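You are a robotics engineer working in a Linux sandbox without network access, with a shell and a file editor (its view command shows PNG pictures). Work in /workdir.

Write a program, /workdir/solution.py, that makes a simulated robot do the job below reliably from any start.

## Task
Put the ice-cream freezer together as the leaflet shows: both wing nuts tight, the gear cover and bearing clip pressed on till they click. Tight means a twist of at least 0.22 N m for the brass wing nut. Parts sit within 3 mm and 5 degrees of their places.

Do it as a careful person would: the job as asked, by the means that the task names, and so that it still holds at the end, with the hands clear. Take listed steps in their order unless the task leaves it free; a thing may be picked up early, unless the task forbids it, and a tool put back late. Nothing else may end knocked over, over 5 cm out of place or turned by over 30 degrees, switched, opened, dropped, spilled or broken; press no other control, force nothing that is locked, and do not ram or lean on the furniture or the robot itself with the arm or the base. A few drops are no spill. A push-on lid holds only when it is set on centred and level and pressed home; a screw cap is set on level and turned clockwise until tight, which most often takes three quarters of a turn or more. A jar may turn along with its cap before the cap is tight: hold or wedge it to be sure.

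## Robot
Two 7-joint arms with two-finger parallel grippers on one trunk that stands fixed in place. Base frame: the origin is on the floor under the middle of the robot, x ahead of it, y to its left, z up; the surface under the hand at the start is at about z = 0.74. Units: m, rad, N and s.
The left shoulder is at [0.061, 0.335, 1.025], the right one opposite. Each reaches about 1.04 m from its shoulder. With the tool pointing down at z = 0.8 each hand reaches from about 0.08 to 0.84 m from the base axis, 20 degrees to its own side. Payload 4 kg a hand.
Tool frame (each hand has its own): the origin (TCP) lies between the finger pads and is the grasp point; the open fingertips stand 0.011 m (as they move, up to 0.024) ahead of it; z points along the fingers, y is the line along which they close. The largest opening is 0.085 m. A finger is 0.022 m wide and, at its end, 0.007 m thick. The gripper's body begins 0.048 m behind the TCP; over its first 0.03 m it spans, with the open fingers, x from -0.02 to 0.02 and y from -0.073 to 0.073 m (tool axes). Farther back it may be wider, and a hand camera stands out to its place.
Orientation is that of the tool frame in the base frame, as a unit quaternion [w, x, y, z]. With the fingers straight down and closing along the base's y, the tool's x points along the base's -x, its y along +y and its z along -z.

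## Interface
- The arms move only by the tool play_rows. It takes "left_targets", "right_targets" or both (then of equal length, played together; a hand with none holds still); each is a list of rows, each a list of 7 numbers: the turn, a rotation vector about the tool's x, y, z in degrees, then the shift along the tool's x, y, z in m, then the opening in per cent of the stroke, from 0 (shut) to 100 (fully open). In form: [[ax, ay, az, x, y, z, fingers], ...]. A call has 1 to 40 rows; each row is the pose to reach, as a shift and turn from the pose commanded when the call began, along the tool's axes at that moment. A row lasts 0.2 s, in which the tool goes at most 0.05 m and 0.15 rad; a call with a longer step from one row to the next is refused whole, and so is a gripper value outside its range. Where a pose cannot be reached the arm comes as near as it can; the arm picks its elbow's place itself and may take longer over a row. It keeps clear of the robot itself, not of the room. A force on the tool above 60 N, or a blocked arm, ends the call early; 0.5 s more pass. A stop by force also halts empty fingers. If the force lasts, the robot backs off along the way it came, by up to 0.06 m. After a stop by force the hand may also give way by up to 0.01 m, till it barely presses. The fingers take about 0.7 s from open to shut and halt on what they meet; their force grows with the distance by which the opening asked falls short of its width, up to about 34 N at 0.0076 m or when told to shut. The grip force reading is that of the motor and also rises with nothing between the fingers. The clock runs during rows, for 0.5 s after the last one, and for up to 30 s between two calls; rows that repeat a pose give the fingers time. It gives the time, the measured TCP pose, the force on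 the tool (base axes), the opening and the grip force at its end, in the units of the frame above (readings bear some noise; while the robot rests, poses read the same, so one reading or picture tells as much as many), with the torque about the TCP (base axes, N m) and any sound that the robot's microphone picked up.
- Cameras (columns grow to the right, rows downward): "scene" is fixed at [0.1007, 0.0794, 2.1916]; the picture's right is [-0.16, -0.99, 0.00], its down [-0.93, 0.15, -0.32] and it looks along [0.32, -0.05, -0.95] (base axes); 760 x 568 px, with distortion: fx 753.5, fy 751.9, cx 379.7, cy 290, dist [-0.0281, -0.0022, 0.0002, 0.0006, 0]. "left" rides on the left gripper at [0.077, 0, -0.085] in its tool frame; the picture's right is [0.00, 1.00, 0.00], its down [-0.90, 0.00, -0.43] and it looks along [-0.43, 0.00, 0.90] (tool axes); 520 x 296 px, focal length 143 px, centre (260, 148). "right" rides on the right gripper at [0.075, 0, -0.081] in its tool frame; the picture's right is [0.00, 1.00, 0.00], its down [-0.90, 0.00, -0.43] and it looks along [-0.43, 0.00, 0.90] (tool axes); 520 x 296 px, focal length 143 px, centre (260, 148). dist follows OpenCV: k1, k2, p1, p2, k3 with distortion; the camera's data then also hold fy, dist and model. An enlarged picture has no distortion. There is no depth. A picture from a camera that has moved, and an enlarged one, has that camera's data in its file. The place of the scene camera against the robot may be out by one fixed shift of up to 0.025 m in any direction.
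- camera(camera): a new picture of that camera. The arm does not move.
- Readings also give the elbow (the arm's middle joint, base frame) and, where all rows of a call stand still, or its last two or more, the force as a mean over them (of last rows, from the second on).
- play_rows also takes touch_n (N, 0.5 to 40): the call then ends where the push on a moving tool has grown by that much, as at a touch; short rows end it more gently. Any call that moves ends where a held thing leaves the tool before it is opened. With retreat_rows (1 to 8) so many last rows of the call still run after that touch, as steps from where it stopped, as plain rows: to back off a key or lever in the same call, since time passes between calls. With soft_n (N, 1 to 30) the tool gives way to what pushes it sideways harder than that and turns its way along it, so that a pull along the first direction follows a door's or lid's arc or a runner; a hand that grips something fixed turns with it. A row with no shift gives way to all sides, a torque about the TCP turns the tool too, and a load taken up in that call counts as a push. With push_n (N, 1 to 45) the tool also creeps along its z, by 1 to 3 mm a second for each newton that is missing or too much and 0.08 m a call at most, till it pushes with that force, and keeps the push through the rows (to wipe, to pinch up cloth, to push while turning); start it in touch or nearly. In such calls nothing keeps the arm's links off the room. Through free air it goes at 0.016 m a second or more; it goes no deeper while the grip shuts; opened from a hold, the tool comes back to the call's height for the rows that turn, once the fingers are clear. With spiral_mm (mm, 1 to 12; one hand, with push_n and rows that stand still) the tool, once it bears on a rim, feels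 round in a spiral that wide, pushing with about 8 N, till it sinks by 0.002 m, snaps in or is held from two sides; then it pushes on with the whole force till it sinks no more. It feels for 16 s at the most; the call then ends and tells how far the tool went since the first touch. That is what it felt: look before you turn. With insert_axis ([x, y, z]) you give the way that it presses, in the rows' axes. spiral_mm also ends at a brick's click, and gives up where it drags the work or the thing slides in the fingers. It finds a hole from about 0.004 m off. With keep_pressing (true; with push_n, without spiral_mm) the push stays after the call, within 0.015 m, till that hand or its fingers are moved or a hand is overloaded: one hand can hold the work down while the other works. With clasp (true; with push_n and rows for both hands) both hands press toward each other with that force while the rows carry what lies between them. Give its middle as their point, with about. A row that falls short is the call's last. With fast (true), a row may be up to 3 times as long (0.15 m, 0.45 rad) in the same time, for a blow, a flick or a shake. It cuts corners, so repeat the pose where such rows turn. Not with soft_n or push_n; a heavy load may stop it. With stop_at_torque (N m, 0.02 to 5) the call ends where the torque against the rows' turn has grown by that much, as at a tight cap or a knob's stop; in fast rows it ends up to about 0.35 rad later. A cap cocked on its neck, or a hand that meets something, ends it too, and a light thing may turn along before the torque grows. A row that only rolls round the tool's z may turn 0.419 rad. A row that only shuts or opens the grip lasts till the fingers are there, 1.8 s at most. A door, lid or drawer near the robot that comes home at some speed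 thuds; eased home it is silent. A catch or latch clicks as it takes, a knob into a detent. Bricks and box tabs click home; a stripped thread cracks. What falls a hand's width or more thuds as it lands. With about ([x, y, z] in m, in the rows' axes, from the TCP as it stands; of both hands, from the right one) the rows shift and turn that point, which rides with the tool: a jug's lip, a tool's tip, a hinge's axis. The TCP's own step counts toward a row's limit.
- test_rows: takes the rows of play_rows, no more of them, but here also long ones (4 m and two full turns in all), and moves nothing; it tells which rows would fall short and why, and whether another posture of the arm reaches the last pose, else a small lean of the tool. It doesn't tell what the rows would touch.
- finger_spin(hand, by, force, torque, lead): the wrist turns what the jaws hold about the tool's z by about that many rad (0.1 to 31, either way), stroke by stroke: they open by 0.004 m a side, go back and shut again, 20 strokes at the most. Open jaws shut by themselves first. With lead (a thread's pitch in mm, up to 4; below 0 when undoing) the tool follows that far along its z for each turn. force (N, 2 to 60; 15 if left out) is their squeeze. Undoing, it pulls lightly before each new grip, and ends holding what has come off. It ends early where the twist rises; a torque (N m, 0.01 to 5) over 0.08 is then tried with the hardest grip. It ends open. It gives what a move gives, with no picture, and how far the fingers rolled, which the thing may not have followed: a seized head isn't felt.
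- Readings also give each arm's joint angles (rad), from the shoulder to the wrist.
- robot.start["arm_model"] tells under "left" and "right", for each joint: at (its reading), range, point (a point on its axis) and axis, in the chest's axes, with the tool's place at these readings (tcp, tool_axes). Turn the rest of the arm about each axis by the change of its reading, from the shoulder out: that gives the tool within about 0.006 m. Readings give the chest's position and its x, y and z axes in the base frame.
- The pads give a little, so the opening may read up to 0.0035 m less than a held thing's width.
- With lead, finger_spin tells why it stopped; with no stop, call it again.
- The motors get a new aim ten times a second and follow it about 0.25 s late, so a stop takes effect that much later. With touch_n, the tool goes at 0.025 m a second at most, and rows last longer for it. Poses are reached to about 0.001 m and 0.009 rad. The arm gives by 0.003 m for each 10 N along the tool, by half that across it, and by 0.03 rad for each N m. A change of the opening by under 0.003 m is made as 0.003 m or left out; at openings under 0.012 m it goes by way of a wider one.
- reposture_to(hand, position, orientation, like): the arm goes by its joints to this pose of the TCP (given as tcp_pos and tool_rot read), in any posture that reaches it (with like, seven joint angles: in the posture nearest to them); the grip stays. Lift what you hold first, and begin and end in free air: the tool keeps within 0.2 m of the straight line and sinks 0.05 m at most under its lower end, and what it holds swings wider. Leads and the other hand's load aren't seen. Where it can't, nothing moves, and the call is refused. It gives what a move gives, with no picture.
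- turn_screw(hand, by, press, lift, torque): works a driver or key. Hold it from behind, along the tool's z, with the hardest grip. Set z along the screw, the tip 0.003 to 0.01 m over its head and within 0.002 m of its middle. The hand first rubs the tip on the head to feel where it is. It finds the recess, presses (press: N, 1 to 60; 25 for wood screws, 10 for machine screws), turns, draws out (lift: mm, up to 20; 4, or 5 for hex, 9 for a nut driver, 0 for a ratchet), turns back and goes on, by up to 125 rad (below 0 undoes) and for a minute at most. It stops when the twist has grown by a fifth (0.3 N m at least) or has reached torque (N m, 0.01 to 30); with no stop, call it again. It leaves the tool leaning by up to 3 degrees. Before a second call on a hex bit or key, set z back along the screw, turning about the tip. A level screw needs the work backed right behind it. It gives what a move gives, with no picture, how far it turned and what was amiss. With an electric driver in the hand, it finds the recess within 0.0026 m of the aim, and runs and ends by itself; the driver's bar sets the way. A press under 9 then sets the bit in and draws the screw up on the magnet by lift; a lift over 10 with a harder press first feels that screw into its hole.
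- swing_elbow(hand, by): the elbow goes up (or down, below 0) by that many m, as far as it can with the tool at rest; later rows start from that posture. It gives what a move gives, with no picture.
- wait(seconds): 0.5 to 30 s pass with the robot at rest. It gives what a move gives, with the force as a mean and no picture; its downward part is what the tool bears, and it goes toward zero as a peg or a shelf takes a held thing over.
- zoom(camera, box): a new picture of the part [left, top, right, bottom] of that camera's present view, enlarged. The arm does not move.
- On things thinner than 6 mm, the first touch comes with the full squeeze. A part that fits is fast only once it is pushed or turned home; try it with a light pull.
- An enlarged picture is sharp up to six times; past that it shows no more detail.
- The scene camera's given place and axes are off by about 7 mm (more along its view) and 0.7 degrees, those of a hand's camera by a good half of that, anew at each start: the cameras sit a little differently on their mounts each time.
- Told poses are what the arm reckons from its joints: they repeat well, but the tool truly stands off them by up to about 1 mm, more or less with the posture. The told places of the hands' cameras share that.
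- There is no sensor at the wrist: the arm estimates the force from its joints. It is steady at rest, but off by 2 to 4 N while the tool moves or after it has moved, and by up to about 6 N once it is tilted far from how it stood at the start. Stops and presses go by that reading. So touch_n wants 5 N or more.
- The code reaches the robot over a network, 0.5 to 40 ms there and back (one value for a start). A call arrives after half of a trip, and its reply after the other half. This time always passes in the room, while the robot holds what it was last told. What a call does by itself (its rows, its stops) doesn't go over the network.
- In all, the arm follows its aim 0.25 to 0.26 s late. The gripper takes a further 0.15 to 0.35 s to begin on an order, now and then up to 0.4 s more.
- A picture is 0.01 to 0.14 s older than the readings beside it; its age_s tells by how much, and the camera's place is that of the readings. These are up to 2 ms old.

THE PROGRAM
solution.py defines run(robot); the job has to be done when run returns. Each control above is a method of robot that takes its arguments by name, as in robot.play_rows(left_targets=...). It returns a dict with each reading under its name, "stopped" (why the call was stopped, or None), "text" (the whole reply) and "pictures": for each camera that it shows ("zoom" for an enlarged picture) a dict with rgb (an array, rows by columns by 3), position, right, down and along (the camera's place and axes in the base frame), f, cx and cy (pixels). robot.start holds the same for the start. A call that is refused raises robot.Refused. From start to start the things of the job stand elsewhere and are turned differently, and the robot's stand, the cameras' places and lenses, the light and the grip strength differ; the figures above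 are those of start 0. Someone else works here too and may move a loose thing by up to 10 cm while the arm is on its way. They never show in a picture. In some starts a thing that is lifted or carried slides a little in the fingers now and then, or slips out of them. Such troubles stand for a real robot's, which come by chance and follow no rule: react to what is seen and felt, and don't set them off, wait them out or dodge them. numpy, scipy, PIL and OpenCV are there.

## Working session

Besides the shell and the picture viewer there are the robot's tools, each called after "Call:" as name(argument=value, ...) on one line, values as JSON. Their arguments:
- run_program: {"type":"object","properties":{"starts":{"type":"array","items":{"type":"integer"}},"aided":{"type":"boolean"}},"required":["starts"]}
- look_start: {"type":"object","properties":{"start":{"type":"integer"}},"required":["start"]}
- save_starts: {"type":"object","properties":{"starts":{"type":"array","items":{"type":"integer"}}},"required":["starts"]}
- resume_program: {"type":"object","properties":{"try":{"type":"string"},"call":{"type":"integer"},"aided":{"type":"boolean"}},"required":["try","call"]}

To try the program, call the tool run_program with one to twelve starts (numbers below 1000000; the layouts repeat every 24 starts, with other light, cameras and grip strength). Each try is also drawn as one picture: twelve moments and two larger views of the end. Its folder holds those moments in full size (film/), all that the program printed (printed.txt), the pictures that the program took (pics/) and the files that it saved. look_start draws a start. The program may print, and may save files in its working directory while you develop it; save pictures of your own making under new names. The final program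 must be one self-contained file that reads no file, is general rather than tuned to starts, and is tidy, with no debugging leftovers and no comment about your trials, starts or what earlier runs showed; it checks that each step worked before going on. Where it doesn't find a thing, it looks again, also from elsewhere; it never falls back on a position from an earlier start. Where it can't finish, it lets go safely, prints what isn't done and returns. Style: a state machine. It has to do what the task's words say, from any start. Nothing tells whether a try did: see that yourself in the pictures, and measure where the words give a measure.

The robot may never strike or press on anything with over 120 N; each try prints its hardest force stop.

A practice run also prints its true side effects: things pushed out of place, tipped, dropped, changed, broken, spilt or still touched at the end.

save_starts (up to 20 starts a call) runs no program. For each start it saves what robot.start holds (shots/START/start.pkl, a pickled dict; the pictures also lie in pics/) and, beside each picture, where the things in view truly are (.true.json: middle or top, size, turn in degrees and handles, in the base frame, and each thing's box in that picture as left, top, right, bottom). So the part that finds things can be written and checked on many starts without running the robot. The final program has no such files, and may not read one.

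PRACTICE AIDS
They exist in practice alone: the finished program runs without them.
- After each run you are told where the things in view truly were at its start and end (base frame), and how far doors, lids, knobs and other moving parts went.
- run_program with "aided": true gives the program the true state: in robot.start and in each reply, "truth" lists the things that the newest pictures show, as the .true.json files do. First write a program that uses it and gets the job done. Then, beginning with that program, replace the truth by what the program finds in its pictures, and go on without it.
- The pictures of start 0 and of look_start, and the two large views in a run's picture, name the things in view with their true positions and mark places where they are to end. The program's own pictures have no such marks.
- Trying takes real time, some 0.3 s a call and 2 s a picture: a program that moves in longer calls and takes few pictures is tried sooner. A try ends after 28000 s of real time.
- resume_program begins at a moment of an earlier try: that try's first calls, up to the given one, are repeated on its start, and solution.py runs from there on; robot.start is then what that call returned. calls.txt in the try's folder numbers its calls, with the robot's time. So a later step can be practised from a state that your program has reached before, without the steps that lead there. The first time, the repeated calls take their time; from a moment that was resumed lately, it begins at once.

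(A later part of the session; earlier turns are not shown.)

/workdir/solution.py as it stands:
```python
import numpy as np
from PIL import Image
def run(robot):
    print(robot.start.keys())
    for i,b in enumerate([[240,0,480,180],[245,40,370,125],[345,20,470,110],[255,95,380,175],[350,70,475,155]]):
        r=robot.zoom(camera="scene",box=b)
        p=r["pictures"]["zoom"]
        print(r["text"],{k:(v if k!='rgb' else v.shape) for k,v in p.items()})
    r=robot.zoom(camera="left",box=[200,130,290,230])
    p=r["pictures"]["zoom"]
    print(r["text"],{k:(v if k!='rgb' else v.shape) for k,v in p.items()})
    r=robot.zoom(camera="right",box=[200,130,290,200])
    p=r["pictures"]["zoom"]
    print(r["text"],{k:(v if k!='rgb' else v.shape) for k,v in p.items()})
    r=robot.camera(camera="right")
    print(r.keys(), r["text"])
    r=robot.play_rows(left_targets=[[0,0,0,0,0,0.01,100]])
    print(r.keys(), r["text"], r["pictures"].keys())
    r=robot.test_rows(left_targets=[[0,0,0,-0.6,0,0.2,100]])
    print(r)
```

View /workdir/pics/m1.png

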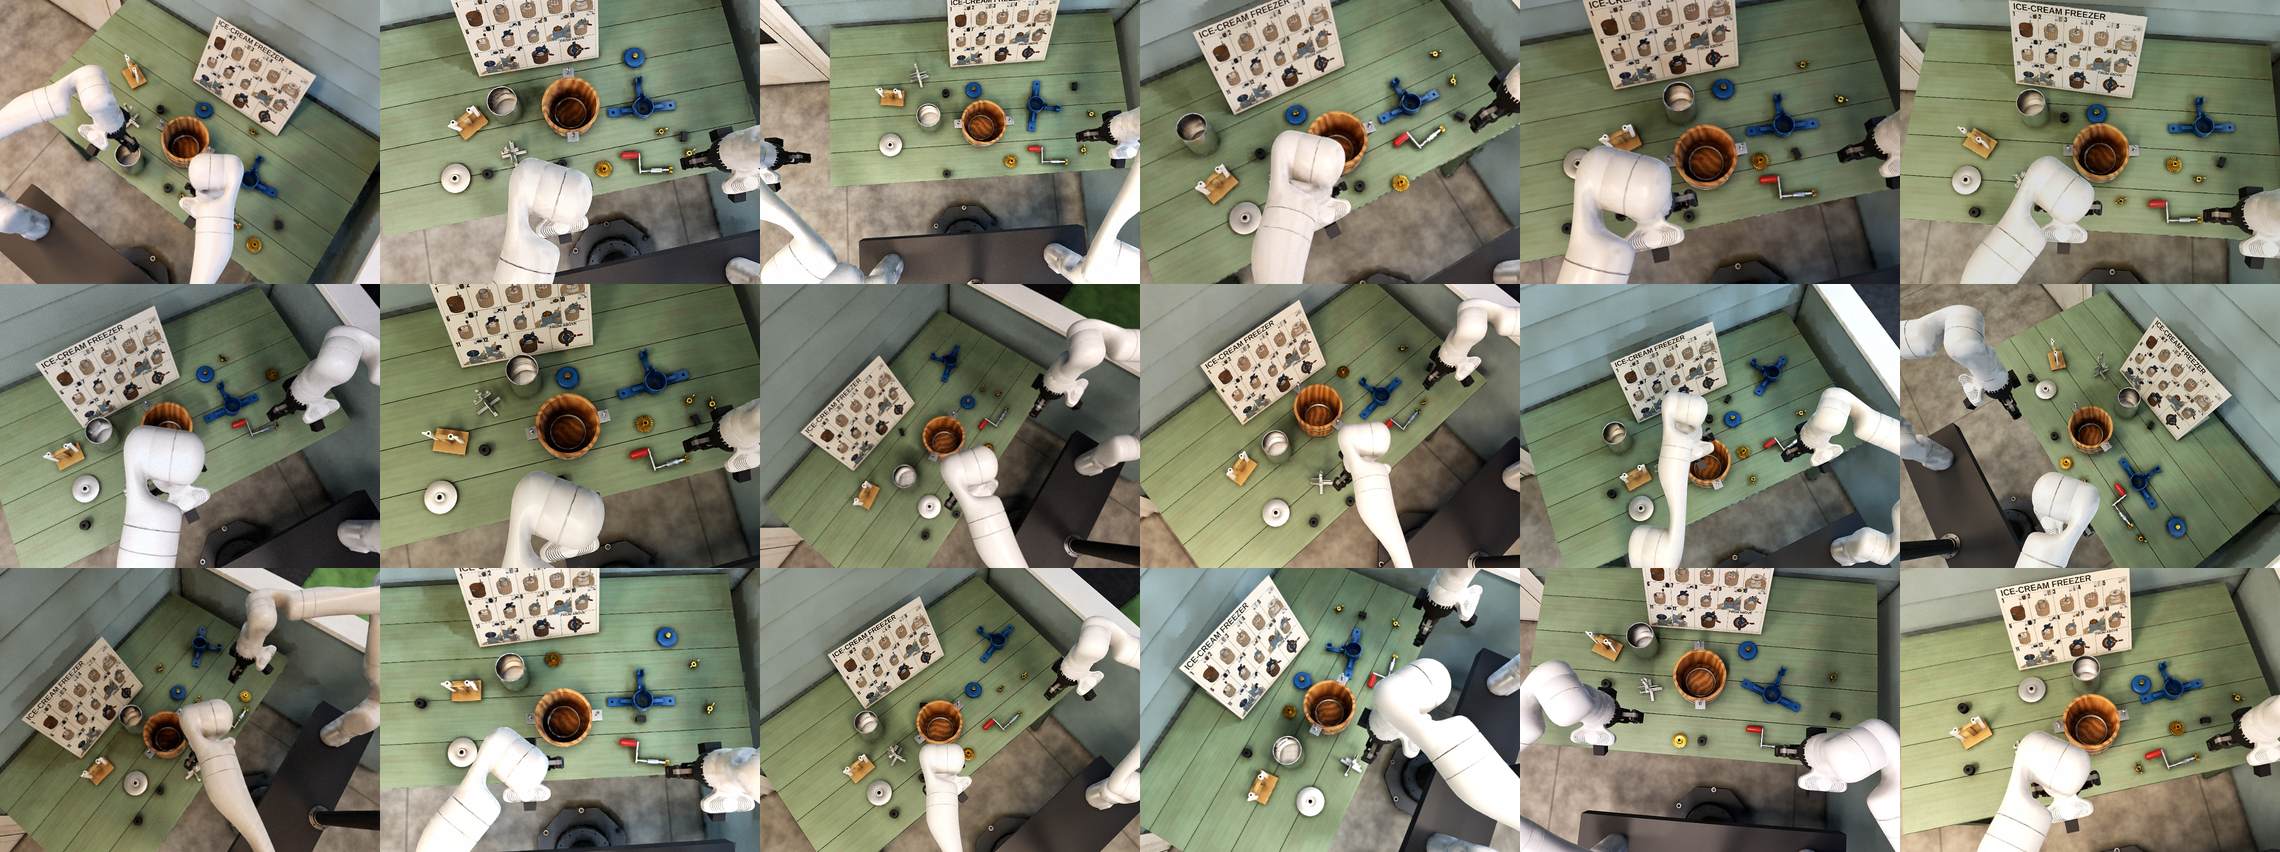

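Call:
run_program(starts=[0], aided=true)

```text
start 0: the program ran to its end; ended at 1 s after 10 calls; force stops 0; side effects: none; picture: runs/003_start0/film.png
truly, at the start (base frame, m): wooden freezer tub middle [0.67, 0.03, 0.827], turned 1.0 degrees; cream cylinder middle [0.762, 0.218, 0.802], turned 106.0 degrees; dasher middle [0.544, 0.213, 0.82], turned -73.0 degrees; white scraper middle [0.656, 0.346, 0.804], turned -103.0 degrees; white scraper middle [0.672, 0.412, 0.804], turned 77.0 degrees; cylinder lid middle [0.492, 0.398, 0.749], turned -170.0 degrees; blue gear frame middle [0.661, -0.281, 0.76], turned -92.0 degrees; black spacer middle [0.513, -0.013, 0.753], turned 69.0 degrees; black spacer middle [0.797, 0.32, 0.753], turned -106.0 degrees; brass crown gear middle [0.445, 0.057, 0.751], turned -50.0 degrees; freezer crank middle [0.5, -0.183, 0.751], turned 131.0 degrees; brass wing nut middle [0.709, -0.488, 0.751], turned -36.0 degrees; brass wing nut middle [0.474, -0.428, 0.751], turned 68.0 degrees; blue gear cover middle [0.66, -0.134, 0.754], turned -77.0 degrees; black bearing clip middle [0.538, -0.358, 0.75], turned 62.0 degrees
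truly, at the end (base frame, m): wooden freezer tub middle [0.67, 0.03, 0.827], turned 1.0 degrees; cream cylinder middle [0.762, 0.218, 0.802], turned 106.0 degrees; dasher middle [0.544, 0.213, 0.82], turned -73.0 degrees; white scraper middle [0.656, 0.346, 0.804], turned -103.0 degrees; white scraper middle [0.672, 0.412, 0.804], turned 77.0 degrees; cylinder lid middle [0.492, 0.398, 0.749], turned -170.0 degrees; blue gear frame middle [0.661, -0.281, 0.76], turned -92.0 degrees; black spacer middle [0.513, -0.013, 0.753], turned 69.0 degrees; black spacer middle [0.797, 0.32, 0.753], turned -106.0 degrees; brass crown gear middle [0.445, 0.057, 0.751], turned -50.0 degrees; freezer crank middle [0.5, -0.183, 0.751], turned 131.0 degrees; brass wing nut middle [0.709, -0.488, 0.751], turned -36.0 degrees; brass wing nut middle [0.474, -0.428, 0.751], turned 68.0 degrees; blue gear cover middle [0.66, -0.134, 0.754], turned -77.0 degrees; black bearing clip middle [0.538, -0.358, 0.75], turned 62.0 degrees
w 1: joint 4 at its end (1 is at the shoulder); short by 0.385 m and 0.0 rad; no clear posture reaches the last pose from here)', 'left hand would fall short': 'row 1 (row 1: joint 4 at its end (1 is at the shoulder); short by 0.385 m and 0.0 rad; no clear posture reaches the last pose from here)', 'truth': [{'name': 'wooden freezer tub', 'centre': [0.67, 0.03, 0.827], 'size': [0.232, 0.176, 0.175], 'yaw': 1.0, 'tilt': 0, 'foot_top_z': [0.74, 0.915]}, {'name': 'cream cylinder', 'centre': [0.762, 0.218, 0.802], 'size': [0.092, 0.092, 0.125], 'yaw': 106.0, 'tilt': 0, 'foot_top_z': [0.74, 0.865]}, {'name': 'dasher', 'centre': [0.544, 0.213, 0.82], 'size': [0.082, 0.082, 0.16], 'yaw': -73.0, 'tilt': 0, 'foot_top_z': [0.74, 0.9]}, {'name': 'white scraper', 'centre':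 [0.656, 0.346, 0.804], 'size': [0.027, 0.014, 0.092], 'yaw': -103.0, 'tilt': 4, 'foot_top_z': [0.757, 0.851]}, {'name': 'white scraper', 'centre': [0.672, 0.412, 0.804], 'size': [0.027, 0.014, 0.092], 'yaw': 77.0, 'tilt': 4, 'foot_top_z': [0.757, 0.851]}, {'name': 'cylinder lid', 'centre': [0.492, 0.398, 0.749], 'size': [0.094, 0.094, 0.019], 'yaw': -170.0, 'tilt': 0, 'foot_top_z': [0.74, 0.759]}, {'name': 'blue gear frame', 'centre': [0.661, -0.281, 0.76], 'size': [0.228, 0.138, 0.04], 'yaw': -92.0, 'tilt': 0, 'foot_top_z': [0.74, 0.78]}, {'name': 'black spacer', 'centre': [0.513, -0.013, 0.753], 'size': [0.03, 0.03, 0.026], 'yaw': 69.0, 'tilt': 0, 'foot_top_z': [0.74, 0.766]}, {'name': 'black spacer', 'centre': [0.797, 0.32, 0.753], 'size': [0.03, 0.03, 0.026], 'yaw': -106.0, 'tilt': 0, 'foot_top_z': [0.74, 0.766]}, {'name': 'brass crown gear', 'centre': [0.445, 0.057, 0.751], 'size': [0.048, 0.048, 0.022], 'yaw': -50.0, 'tilt': 0, 'foot_top_z': [0.74, 0.762]}, {'name': 'freezer crank', 'centre': [0.5, -0.183, 0.751], 'size': [0.023, 0.164, 0.076], 'yaw': 131.0, 'tilt': 95, 'foot_top_z': [0.733, 0.769]}, {'name': 'brass wing nut', 'centre': [0.709, -0.488, 0.751], 'size': [0.042, 0.018, 0.022], 'yaw': -36.0, 'tilt': 0, 'foot_top_z': [0.74, 0.762]}, {'name': 'brass wing nut', 'centre': [0.474, -0.428, 0.751], 'size': [0.042, 0.018, 0.022], 'yaw': 68.0, 'tilt': 0, 'foot_top_z': [0.74, 0.762]}, {'name': 'blue gear cover', 'centre': [0.66, -0.134, 0.754], 'size': [0.073, 0.073, 0.029], 'yaw': -77.0, 'tilt': 0, 'foot_top_z': [0.74, 0.769]}, {'name': 'black bearing clip', 'centre': [0.538, -0.358, 0.75], 'size': [0.032, 0.018, 0.02], 'yaw': 62.0, 'tilt': 0, 'foot_top_z': [0.74, 0.76]}], 'pictures': {}}
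```

```bash
cd /workdir; ls -R runs/003_start0; cut -c1-900 runs/003_start0/printed.txt | head -80; cat runs/003_start0/calls.txt
```

```text
runs/003_start0:
calls.txt
film
film.png
pics
printed.txt
solution.py

runs/003_start0/film:
00_0s.png
01_0s.png
02_0s.png
03_0s.png
04_0s.png
05_0s.png
06_1s.png
07_1s.png
08_1s.png
09_1s.png
10_1s.png
11_1s.png

runs/003_start0/pics:
000_left.json
000_left.png
000_right.json
000_right.png
000_scene.json
000_scene.png
001_zoom.json
001_zoom.png
002_zoom.json
002_zoom.png
003_zoom.json
003_zoom.png
004_zoom.json
004_zoom.png
005_zoom.json
005_zoom.png
006_zoom.json
006_zoom.png
007_zoom.json
007_zoom.png
008_right.json
008_right.png
dict_keys(['stopped', 'text', 'time', 'left_tcp_pos', 'left_tool_rot', 'left_ft_force', 'left_ft_torque', 'left_grip_width', 'left_gripper_force', 'left_joint angles', 'left_elbow', 'right_tcp_pos', 'right_tool_rot', 'right_ft_force', 'right_ft_torque', 'right_grip_width', 'right_gripper_force', 'right_joint angles', 'right_elbow', 'chest position', 'chest axes', 'truth', 'pictures', 'arm_model'])
3.12 times; it has an f, cx and cy of its own {'position': array([0.1007, 0.0794, 2.1916]), 'right': array([-0.1636, -0.9865,  0.    ]), 'down': array([-0.9344,  0.155 , -0.3208]), 'along': array([ 0.3165, -0.0525, -0.9471]), 'f': 2353.8, 'cx': 442.2, 'cy': 912.9, 'age_s': 0.027, 'rgb': (568, 760, 3)}
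6.05 times; it has an f, cx and cy of its own {'position': array([0.1007, 0.0794, 2.1916]), 'right': array([-0.1636, -0.9865,  0.    ]), 'down': array([-0.9344,  0.155 , -0.3208]), 'along': array([ 0.3165, -0.0525, -0.9471]), 'f': 4558.2, 'cx': 818.8, 'cy': 1546.2, 'age_s': 0.044, 'rgb': (568, 760, 3)}
6.06 times; it has an f, cx and cy of its own {'position': array([0.1007, 0.0794, 2.1916]), 'right': array([-0.1636, -0.9865,  0.    ]), 'down': array([-0.9344,  0.155 , -0.3208]), 'along': array([ 0.3165, -0.0525, -0.9471]), 'f': 4564.3, 'cx': 211.1, 'cy': 1654.4, 'age_s': 0.037, 'rgb': (568, 760, 3)}
6.06 times; it has an f, cx and cy of its own {'position': array([0.1007, 0.0794, 2.1916]), 'right': array([-0.1636, -0.9865,  0.    ]), 'down': array([-0.9344,  0.155 , -0.3208]), 'along': array([ 0.3165, -0.0525, -0.9471]), 'f': 4567.3, 'cx': 758.4, 'cy': 1227.6, 'age_s': 0.021, 'rgb': (568, 760, 3)}
6.07 times; it has an f, cx and cy of its own {'position': array([0.1007, 0.0794, 2.1916]), 'right': array([-0.1636, -0.9865,  0.    ]), 'down': array([-0.9344,  0.155 , -0.3208]), 'along': array([ 0.3165, -0.0525, -0.9471]), 'f': 4570.4, 'cx': 180.6, 'cy': 1365.3, 'age_s': 0.027, 'rgb': (568, 760, 3)}
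2.96 times; it has an f, cx and cy of its own {'position': array([0.3704, 0.1058, 1.2091]), 'right': array([5.e-04, 1.e+00, 7.e-04]), 'down': array([ 9.030e-01, -8.000e-04,  4.296e-01]), 'along': array([ 4.296e-01,  4.000e-04, -9.030e-01]), 'f': 423.4, 'cx': 304.4, 'cy': 53.3, 'age_s': 0.026, 'rgb': (296, 520, 3)}
4.23 times; it has an f, cx and cy of its own {'position': array([ 0.4197, -0.2223,  1.1395]), 'right': array([0.0018, 1.    , 0.0011]), 'down': array([ 0.9025, -0.0021,  0.4307]), 'along': array([ 4.307e-01,  3.000e-04, -9.025e-01]), 'f': 604.8, 'cx': 323.4, 'cy': 76.1, 'age_s': 0.032, 'rgb': (296, 520, 3)}
dict_keys(['stopped', 'text', 'taken', 'truth', 'pictures']) taken
dict_keys(['stopped', 'text', 'time', 'left_tcp_pos', 'left_tool_rot', 'left_ft_force', 'left_ft_torque', 'left_grip_width', 'left_gripper_force', 'left_joint angles', 'left_elbow', 'right_tcp_pos', 'right_tool_rot', 'right_ft_force', 'right_ft_torque', 'right_grip_width', 'right_gripper_force', 'right_joint angles', 'right_elbow', "left joints allow a turn about the tool's z of", 'chest position', 'chest axes', 'truth', 'pictures']) time: 1.1
left_tcp_pos: [0.4475, 0.1064, 1.1142]
left_tool_rot: [0.0, 0.0, 1.0, 0.0]
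left_ft_force: [-1.1, 0.5, -0.3]
left_ft_torque: [-0.18, -0.13, 0.01]
left_grip_width: 0.0851
left_gripper_force: 0.1
left_joint angles: [0.257, 0.353, -0.407, 1.237, 0.138, 1.58, 2.501]
left_elbow: [0.1999, 0.2991, 1.421]
right_tcp_pos: [0.4954, -0.2238, 1.0576]
right_tool_rot: [0.001, 0.001, 1.0, 0.0]
right_ft_force: [0.0, 0.1, 0.2]
right_ft_torque: [-0.02, 0.0, 0.01]
right_grip_width: 0.0851
right_gripper_force: 0.1
right_joint angles: [-0.389, 0.524, -1.051, 1.389, 0.45, 1.482, 2.501]
right_elbow: [0.2469, -0.4159, 1.3921]
left joints allow a turn about the tool's z of: [1.222, -5.934]
chest position: [-0.0, -0.0, 1.0248]
chest axes: [[1.0, 0.0, 0.0], [0.0, 1.0, 0.0], [0.0, 0.0, 1.0]] dict_keys([])
{'stopped': None, 'text': 'left hand would fall short: row 1 (row 1: joint 4 at its end (1 is at the shoulder); short by 0.385 m and 0.0 rad; no clear posture reaches the last pose from here)', 'left hand would fall short': 'row 1 (row 1: joint 4 at its end (1 is at the shoulder); short by 0.385 m and 0.0 rad; no clear posture reaches the last pose from here)', 'truth': [{'name': 'wooden freezer tub', 'centre': [0.67, 0.03, 0.827], 'size': [0.232, 0.176, 0.175], 'yaw': 1.0, 'tilt': 0, 'foot_top_z': [0.74, 0.915]}, {'name': 'cream cylinder', 'centre': [0.762, 0.218, 0.802], 'size': [0.092, 0.092, 0.125], 'yaw': 106.0, 'tilt': 0, 'foot_top_z': [0.74, 0.865]}, {'name': 'dasher', 'centre': [0.544, 0.213, 0.82], 'size': [0.082, 0.082, 0.16], 'yaw': -73.0, 'tilt': 0, 'foot_top_z': [0.74, 0.9]}, {'name': 'white scraper', 'centre': [0.656, 0.346, 0.804], 'size': [0.027, 0.014, 0.092], 'yaw': -10
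1 0.0 s zoom
2 0.1 s zoom
3 0.1 s zoom
4 0.2 s zoom
5 0.2 s zoom
6 0.3 s zoom
7 0.3 s zoom
8 0.4 s camera
9 1.1 s play_rows
10 1.1 s test_rows
```

```bash
cd /workdir; python3 -c "
from PIL import Image
W=Image.new('RGB',(760*2,568*2))
for i in range(4):
    im=Image.open(f'runs/003_start0/pics/00{2+i}_zoom.png')
    W.paste(im,((i%2)*760,(i//2)*568))
W.save(f'pics/m1.png')
"
```

```text
(no output)
```

View /workdir/pics/m1.png

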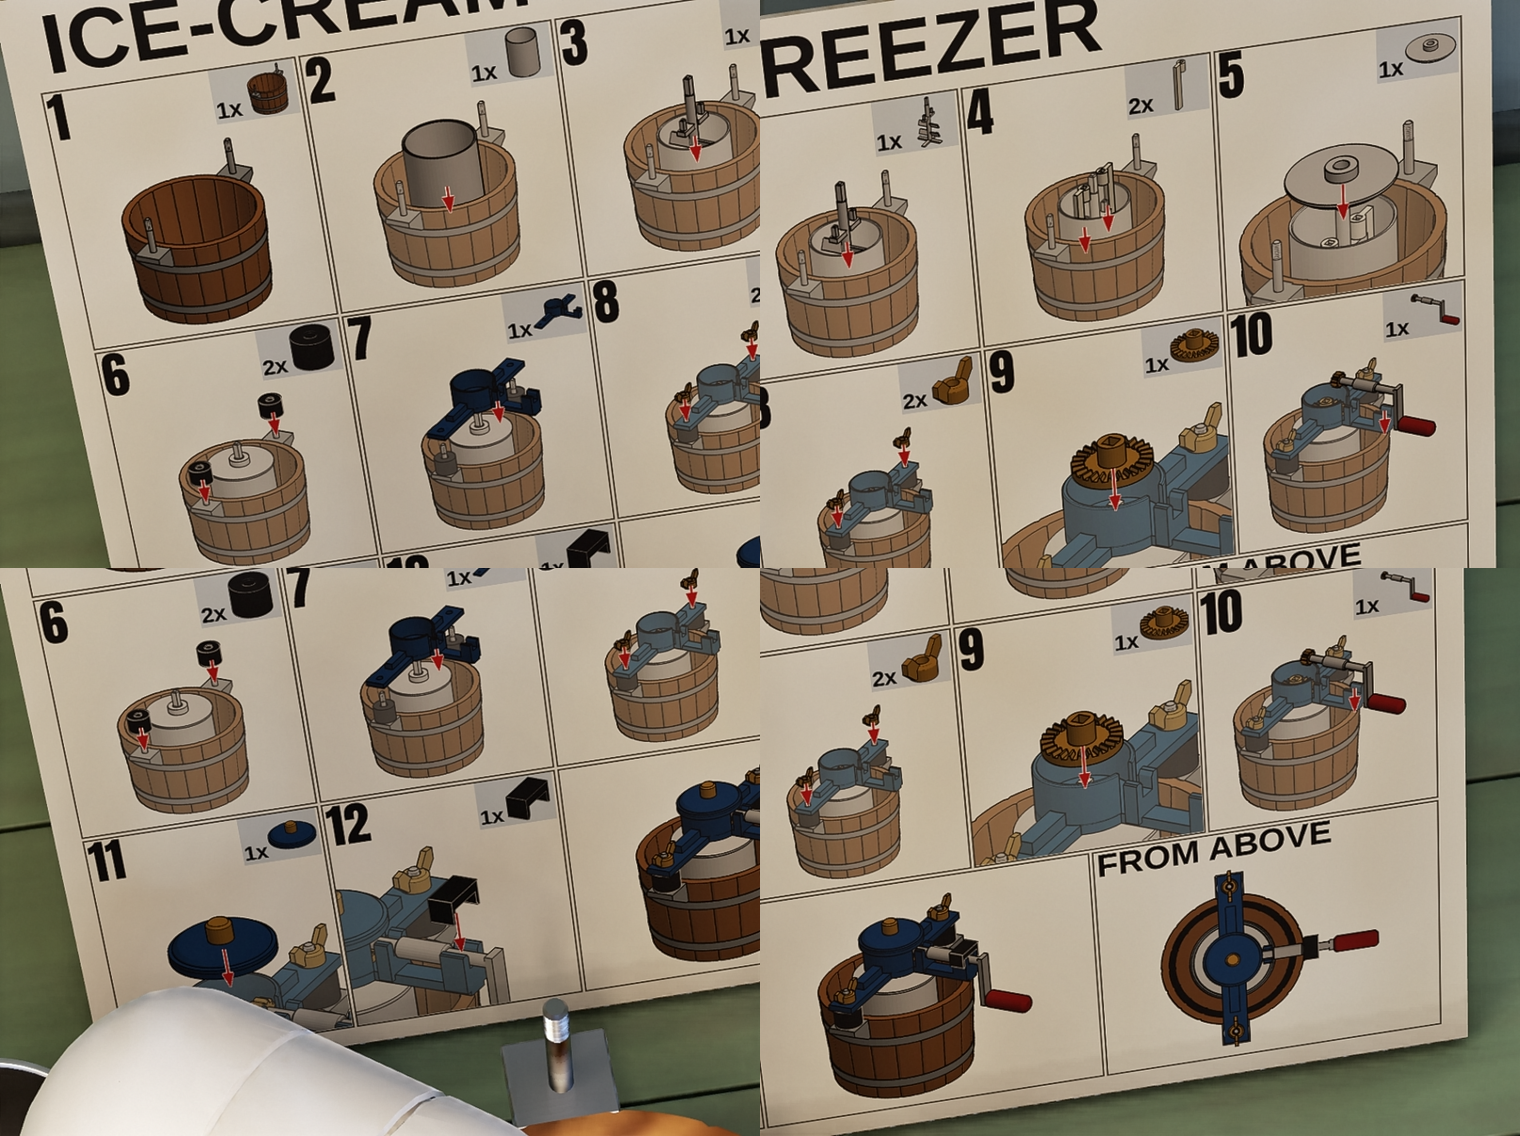

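View /workdir/runs/003_start0/film.png

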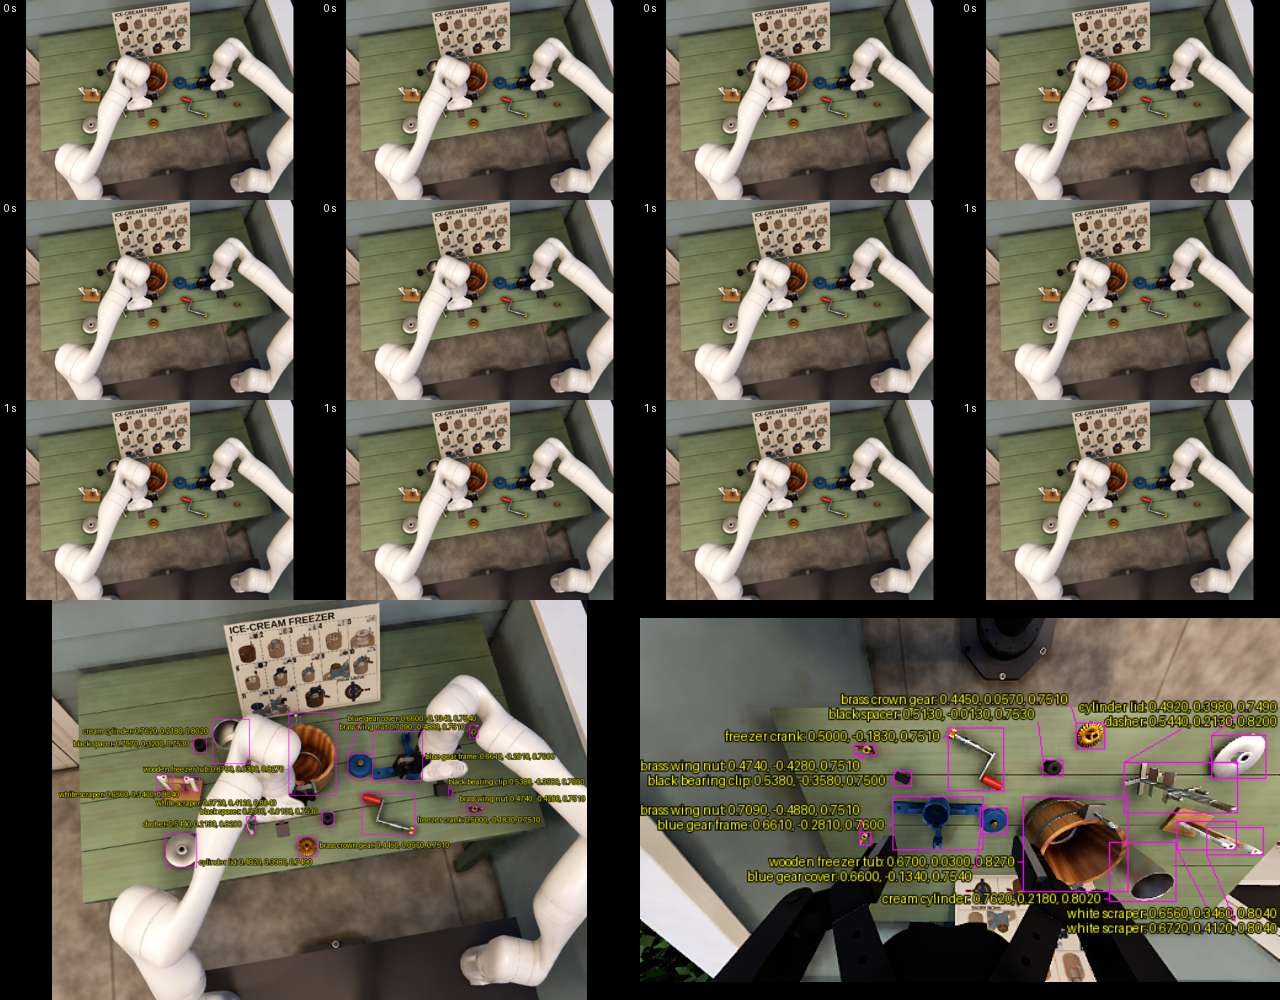

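```bash
cd /workdir; mkdir -p dev; cat > dev/xlib.py <<'EOF'
import numpy as np, pickle, json
from scipy.spatial.transform import Rotation as Rot
def q2R(q): return Rot.from_quat([q[1],q[2],q[3],q[0]]).as_matrix()
def Rz(a): return Rot.from_rotvec([0,0,a]).as_matrix()
def down(camdir):
    c,s=np.cos(camdir),np.sin(camdir)
    x=np.array([c,s,0.]); z=np.array([0,0,-1.]); return np.column_stack([x,np.cross(z,x),z])
CAMP=np.array([0.076,0,-0.083])
class X:
    def __init__(s,robot):
        s.r=robot; s.last=robot.start; s.grip={}; s.n=0; s.log=[]
        s.truth=robot.start.get('truth')
        for h in('left','right'): s.grip[h]=100 if s.last[h+'_grip_width']>0.08 else 0
    def pose(s,h): return np.array(s.last[h+'_tcp_pos']),q2R(s.last[h+'_tool_rot'])
    def T(s,name): return [t for t in s.truth if name in t['name']]
    def upd(s,r):
        if 'left_tcp_pos' in r: s.last=r
        if r.get('truth'): s.truth=r['truth']
        return r
    def rows(s,h,p,R=None,step=0.045,astep=0.13,grip=None,spin=None):
        p0,R0=s.pose(h)
        if R is None: R=R0
        d=R0.T@(np.array(p)-p0); w=Rot.from_matrix(R0.T@R).as_rotvec()
        n=max(1,int(np.ceil(max(np.linalg.norm(d)/step,np.linalg.norm(w)/astep))))
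        g=s.grip[h] if grip is None else grip
        return [list(map(float,list(np.degrees(w)*(i+1)/n)+list(d*(i+1)/n)+[g])) for i in range(n)]
    def move(s,h,p,R=None,step=0.045,astep=0.13,grip=None,hold=1,**kw):
        if grip is not None: s.grip[h]=grip
        rows=s.rows(h,p,R,step,astep)
        if len(rows)+hold>40:
            s.upd(s.r.play_rows(**{h+'_targets':rows[:30]},**kw))
            if s.last['stopped']: return s.last
            return s.move(h,p,R,step,astep,None,hold,**kw)
        r=s.upd(s.r.play_rows(**{h+'_targets':rows+[rows[-1]]*hold},**kw))
        return r
    def fine(s,h,p,R=None,tol=0.0003,**kw):
        if R is None: R=s.pose(h)[1]
        r=s.move(h,p,R,**kw)
        for i in range(3):
            if r['stopped'] or np.linalg.norm(s.pose(h)[0]-p)<tol: break
            r=s.move(h,p,R,**kw)
        return r
    def setgrip(s,h,g):
        s.grip[h]=g
        return s.upd(s.r.play_rows(**{h+'_targets':[[0,0,0,0,0,0,g]]*2}))
    def shot(s,h,tag,pt=None,size=None,zoom=None):
        if pt is None:
            r=s.upd(s.r.camera(camera=h)); P=r['pictures'][h]
        else:
            p0,R0=s.pose(h)
            c=R0.T@(np.array(pt)-p0)-CAMP
            al=c@[-0.43,0,0.9028]; u=260+143*c[1]/al; v=148+143*(c@[-0.9028,0,-0.43])/al
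            hh=max(296/12,143*size/2/al) if zoom is None else 148/zoom
            hh=min(hh,148); hw=hh*520/296
            u=min(max(u,hw),520-hw); v=min(max(v,hh),296-hh)
            r=s.upd(s.r.zoom(camera=h,box=[int(round(u-hw)),int(round(v-hh)),int(round(u+hw)),int(round(v+hh))])); P=r['pictures']['zoom']
        P=dict(P); P.update(tag=tag,hand=h,tcp=s.last[h+'_tcp_pos'],q=s.last[h+'_tool_rot'],width=s.last[h+'_grip_width'],truth=s.truth,joints=s.last[h+'_joint angles'])
        s.log.append(P); return P
    def save(s,name='shots.pkl'): pickle.dump(s.log,open(name,'wb'))
    def view(s,h,pt,az,el,dist,tilt=None):
        """camera at azimuth az, elevation el, distance dist from pt; the tool leans by tilt toward the point"""
        az=np.radians(az); el=np.radians(el)
        cam=np.array(pt)+dist*np.array([np.cos(az)*np.cos(el),np.sin(az)*np.cos(el),np.sin(el)])
        if tilt is None: tilt=max(0,np.degrees(np.pi/2-el)-15)
        R=down(az)@Rot.from_rotvec([0,-np.radians(tilt),0]).as_matrix()
        return cam-R@CAMP,R
    def show(s,h,tag=''):
        r=s.last
        print(tag,'t',r['time'],r[h+'_tcp_pos'],r[h+'_tool_rot'],'F',r[h+'_ft_force'],'T',r[h+'_ft_torque'],'w',r[h+'_grip_width'],r[h+'_gripper_force'],'stop',r['stopped'],{k:v for k,v in r.items() if not(k.startswith('left') or k.startswith('right') or k.startswith('chest') or k in('text','time','truth','pictures','stopped','arm_model'))})
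EOF
cat > dev/mk.sh <<'EOF'
#!/bin/bash
cat /workdir/dev/xlib.py - > /workdir/solution.py
EOF
chmod +x dev/mk.sh
dev/mk.sh <<'EOF'
def run(robot):
    x=X(robot)
    def tour(h,name,pt,size,views):
        for az,el,d in views:
            p,R=x.view(h,pt,az,el,d)
            p0,R0=x.pose(h)
            zs=max(p[2],0.98)
            if p0[2]<zs-0.01: x.move(h,[p0[0],p0[1],zs],hold=0)
            x.move(h,[p[0],p[1],zs],R,hold=0); x.move(h,p,R,hold=2)
            x.show(h,name); print(np.round(p,3),x.last[h+'_joint angles'])
            x.shot(h,f'{name}_{az}_{el}',pt,size)
    C=lambda n,i=0: np.array(x.T(n)[i]['centre'])
    P={n:C(n) for n in ['tub','cream','dasher','scraper','lid','frame','spacer','crown','crank','wing','cover','clip']}
    P['wing']=C('wing',1)
    x.move('right',[0.4,-0.4,1.1])
    h='left'
    tour(h,'lid',P['lid'],0.11,[(180,90,0.17),(180,40,0.2),(270,45,0.2)])
    tour(h,'dasher',P['dasher']+[0,0,0.06],0.12,[(270,90,0.17)])
    tour(h,'dasher',P['dasher'],0.18,[(197,30,0.3),(152,30,0.3),(107,35,0.3)])
    tour(h,'scraper',P['scraper']+[0.008,0.033,0],0.13,[(167,90,0.2),(167,30,0.24),(125,35,0.24),(200,50,0.24)])
    tour(h,'cream',P['cream'],0.15,[(180,90,0.25),(170,55,0.27)])
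    tour(h,'tub',P['tub'],0.25,[(180,90,0.27),(180,55,0.33),(270,90,0.27),(120,45,0.33)])
    x.move(h,[0.4,0.4,1.1],down(np.pi))
    h='right'
    tour(h,'frame',P['frame'],0.16,[(180,90,0.2),(180,45,0.22),(90,60,0.25)])
    tour(h,'crank',P['crank'],0.12,[(180,90,0.17),(130,45,0.2),(210,45,0.2)])
    tour(h,'crown',P['crown'],0.06,[(180,90,0.15),(180,40,0.15)])
    tour(h,'spacer',P['spacer'],0.05,[(180,90,0.15),(180,40,0.15)])
    tour(h,'cover',P['cover'],0.09,[(180,90,0.16),(180,30,0.17)])
    tour(h,'clip',P['clip'],0.05,[(180,90,0.14),(152,30,0.15),(200,45,0.15)])
    tour(h,'wing',P['wing'],0.05,[(180,90,0.14),(158,30,0.15),(200,45,0.15)])
    x.save()
EOF
```

```text
(no output)
```

Call:
run_program(starts=[0], aided=true)

```text
start 0: the program ran to its end; ended at 191 s after 136 calls; force stops 0; side effects: none; picture: runs/004_start0/film.png
truly, at the start (base frame, m): wooden freezer tub middle [0.67, 0.03, 0.827], turned 1.0 degrees; cream cylinder middle [0.762, 0.218, 0.802], turned 106.0 degrees; dasher middle [0.544, 0.213, 0.82], turned -73.0 degrees; white scraper middle [0.656, 0.346, 0.804], turned -103.0 degrees; white scraper middle [0.672, 0.412, 0.804], turned 77.0 degrees; cylinder lid middle [0.492, 0.398, 0.749], turned -170.0 degrees; blue gear frame middle [0.661, -0.281, 0.76], turned -92.0 degrees; black spacer middle [0.513, -0.013, 0.753], turned 69.0 degrees; black spacer middle [0.797, 0.32, 0.753], turned -106.0 degrees; brass crown gear middle [0.445, 0.057, 0.751], turned -50.0 degrees; freezer crank middle [0.5, -0.183, 0.751], turned 131.0 degrees; brass wing nut middle [0.709, -0.488, 0.751], turned -36.0 degrees; brass wing nut middle [0.474, -0.428, 0.751], turned 68.0 degrees; blue gear cover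 middle [0.66, -0.134, 0.754], turned -77.0 degrees; black bearing clip middle [0.538, -0.358, 0.75], turned 62.0 degrees
truly, at the end (base frame, m): wooden freezer tub middle [0.67, 0.03, 0.827], turned 1.0 degrees; cream cylinder middle [0.762, 0.218, 0.802], turned 106.0 degrees; dasher middle [0.544, 0.213, 0.82], turned -73.0 degrees; white scraper middle [0.656, 0.346, 0.804], turned -103.0 degrees; white scraper middle [0.672, 0.412, 0.804], turned 77.0 degrees; cylinder lid middle [0.492, 0.398, 0.749], turned -170.0 degrees; blue gear frame middle [0.661, -0.281, 0.76], turned -92.0 degrees; black spacer middle [0.513, -0.013, 0.753], turned 69.0 degrees; black spacer middle [0.797, 0.32, 0.753], turned -106.0 degrees; brass crown gear middle [0.445, 0.057, 0.751], turned -50.0 degrees; freezer crank middle [0.5, -0.183, 0.751], turned 131.0 degrees; brass wing nut middle [0.709, -0.488, 0.751], turned -36.0 degrees; brass wing nut middle [0.474, -0.428, 0.751], turned 68.0 degrees; blue gear cover middle [0.66, -0.134, 0.754], turned -77.0 degrees; black bearing clip middle [0.538, -0.358, 0.75], turned 62.0 degrees; drying stand middle [0.664, 0.379, 0.792], turned -103.0 degrees
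9, 0.0111, 0.8652] [0.01, -0.012, 0.999, 0.046] F [-2.0, -4.3, 7.9] T [0.12, -0.05, 0.07] w 0.0829 0.1 stop stopped in row 6 (right hand): the arm was blocked (hand on something outside); the commanded pose is now the measured one {'stops so far': 1, 'stopped in row 6 (right hand)': 'the arm was blocked (hand on something outside); the commanded pose is now the measured one'}
[ 0.589 -0.013  0.82 ] [0.848, 0.944, 0.717, 1.115, 2.459, -1.243, -0.131]
spacer t 146.6 [0.5069, -0.0124, 0.8239] [0.3, 0.0, 0.954, 0.0] F [-1.3, -0.5, -1.7] T [0.09, -0.36, -0.01] w 0.0851 0.0 stop None {'stops so far': 1}
[ 0.508 -0.013  0.825] [1.419, 0.826, 0.841, 1.976, 2.349, -0.162, -0.136]
cover t 153.8 [0.7364, -0.134, 0.8311] [-0.001, -0.004, 1.0, -0.001] F [-1.0, 0.3, -0.3] T [-0.07, -0.08, -0.03] w 0.0851 0.2 stop None {'stops so far': 1}
[ 0.736 -0.134  0.831] [0.478, 1.281, 1.047, 0.504, 2.164, -1.593, -0.04]
cover t 160.7 [0.6251, -0.134, 0.8334] [0.383, 0.002, 0.924, 0.001] F [0.5, -0.7, 0.1] T [0.04, -0.12, -0.08] w 0.0851 0.0 stop None {'stops so far': 1}
[ 0.625 -0.134  0.834] [1.264, 1.119, 1.237, 2.056, 0.993, -0.593, 1.255]
clip t 166.0 [0.6157, -0.3574, 0.8072] [0.004, 0.0, 1.0, 0.001] F [0.0, -0.4, -1.0] T [-0.12, -0.23, -0.13] w 0.0851 0.1 stop None {'stops so far': 1}
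[ 0.614 -0.358  0.807] [0.504, 1.086, 1.152, 1.445, 2.124, -1.264, 0.75]
clip t 171.7 [0.5225, -0.3502, 0.8196] [0.369, 0.222, 0.898, -0.093] F [0.9, -0.3, -1.5] T [-0.03, 0.06, -0.11] w 0.0851 0.1 stop None {'stops so far': 1}
[ 0.523 -0.35   0.82 ] [1.15, 1.279, 1.44, 2.433, 0.918, -0.794, 1.173]
clip t 177.0 [0.5388, -0.3572, 0.8214] [0.255, -0.167, 0.951, 0.045] F [-0.9, -0.9, -0.6] T [-0.03, -0.22, -0.15] w 0.0851 0.1 stop None {'stops so far': 1}
[ 0.539 -0.358  0.822] [0.463, 0.785, 1.03, 2.217, 1.421, -0.935, 2.1]
wing t 181.8 [0.5498, -0.4271, 0.8081] [0.0, -0.003, 1.0, 0.002] F [-0.2, -0.6, 0.6] T [-0.02, -0.08, -0.04] w 0.0851 0.0 stop None {'stops so far': 1}
[ 0.55  -0.428  0.808] [0.436, 1.021, 1.178, 1.663, 2.126, -1.19, 1.009]
wing t 186.4 [0.4579, -0.4227, 0.9642] [0.375, 0.174, 0.907, -0.073] F [0.5, -0.8, -2.1] T [-0.02, -0.2, -0.19] w 0.0851 0.0 stop None {'stops so far': 1}
[ 0.458 -0.421  0.821] [1.244, 0.534, 1.841, 2.532, 1.321, -0.545, 1.641]
wing t 190.7 [0.4745, -0.4275, 0.8233] [0.255, -0.165, 0.952, 0.046] F [-0.6, -0.6, -0.8] T [0.07, -0.24, -0.08] w 0.0851 0.2 stop None {'stops so far': 1}
[ 0.475 -0.428  0.823] [0.188, 0.717, 1.002, 2.325, 1.497, -0.995, 2.368]
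```

```bash
cd /workdir; ls runs/004_start0 | head; cat > dev/mont.py <<'EOF'
import pickle,sys,cv2,numpy as np
def mont(ims,cols,out,scale=1.0,tags=None):
    h=max(i.shape[0] for i in ims);w=max(i.shape[1] for i in ims)
    rows=(len(ims)+cols-1)//cols
    W=np.zeros((rows*h,cols*w,3),np.uint8)
    for k,im in enumerate(ims):
        im=np.ascontiguousarray(im).copy()
        if tags: cv2.putText(im,str(tags[k]),(4,14),cv2.FONT_HERSHEY_SIMPLEX,0.5,(255,255,0),1,cv2.LINE_AA)
        W[k//cols*h:k//cols*h+im.shape[0],k%cols*w:k%cols*w+im.shape[1]]=im
    if scale!=1: W=cv2.resize(W,None,fx=scale,fy=scale,interpolation=cv2.INTER_CUBIC if scale>1 else cv2.INTER_AREA)
    cv2.imwrite(out,W[:,:,::-1])
if __name__=='__main__':
    L=pickle.load(open(sys.argv[1],'rb'))
    idx=eval(sys.argv[2]) if len(sys.argv)>2 else range(len(L))
    idx=[i for i in idx if i<len(L)]
    mont([L[i]['rgb'] for i in idx],int(sys.argv[3]) if len(sys.argv)>3 else 3,'/workdir/pics/m.png',float(sys.argv[4]) if len(sys.argv)>4 else 1,[f"{i} {L[i]['tag']}" for i in idx])
EOF
python3 dev/mont.py runs/004_start0/shots.pkl "range(0,17)" 3 1.2; grep -v '^\[' runs/004_start0/printed.txt | grep -v 'stop None' | cut -c1-300
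```

```text
calls.txt
film
film.png
pics
printed.txt
shots.pkl
solution.py
spacer t 142.1 [0.5919, 0.0111, 0.8652] [0.01, -0.012, 0.999, 0.046] F [-2.0, -4.3, 7.9] T [0.12, -0.05, 0.07] w 0.0829 0.1 stop stopped in row 6 (right hand): the arm was blocked (hand on something outside); the commanded pose is now the measured one {'stops so far': 1, 'stopped in row 6 (right han
```

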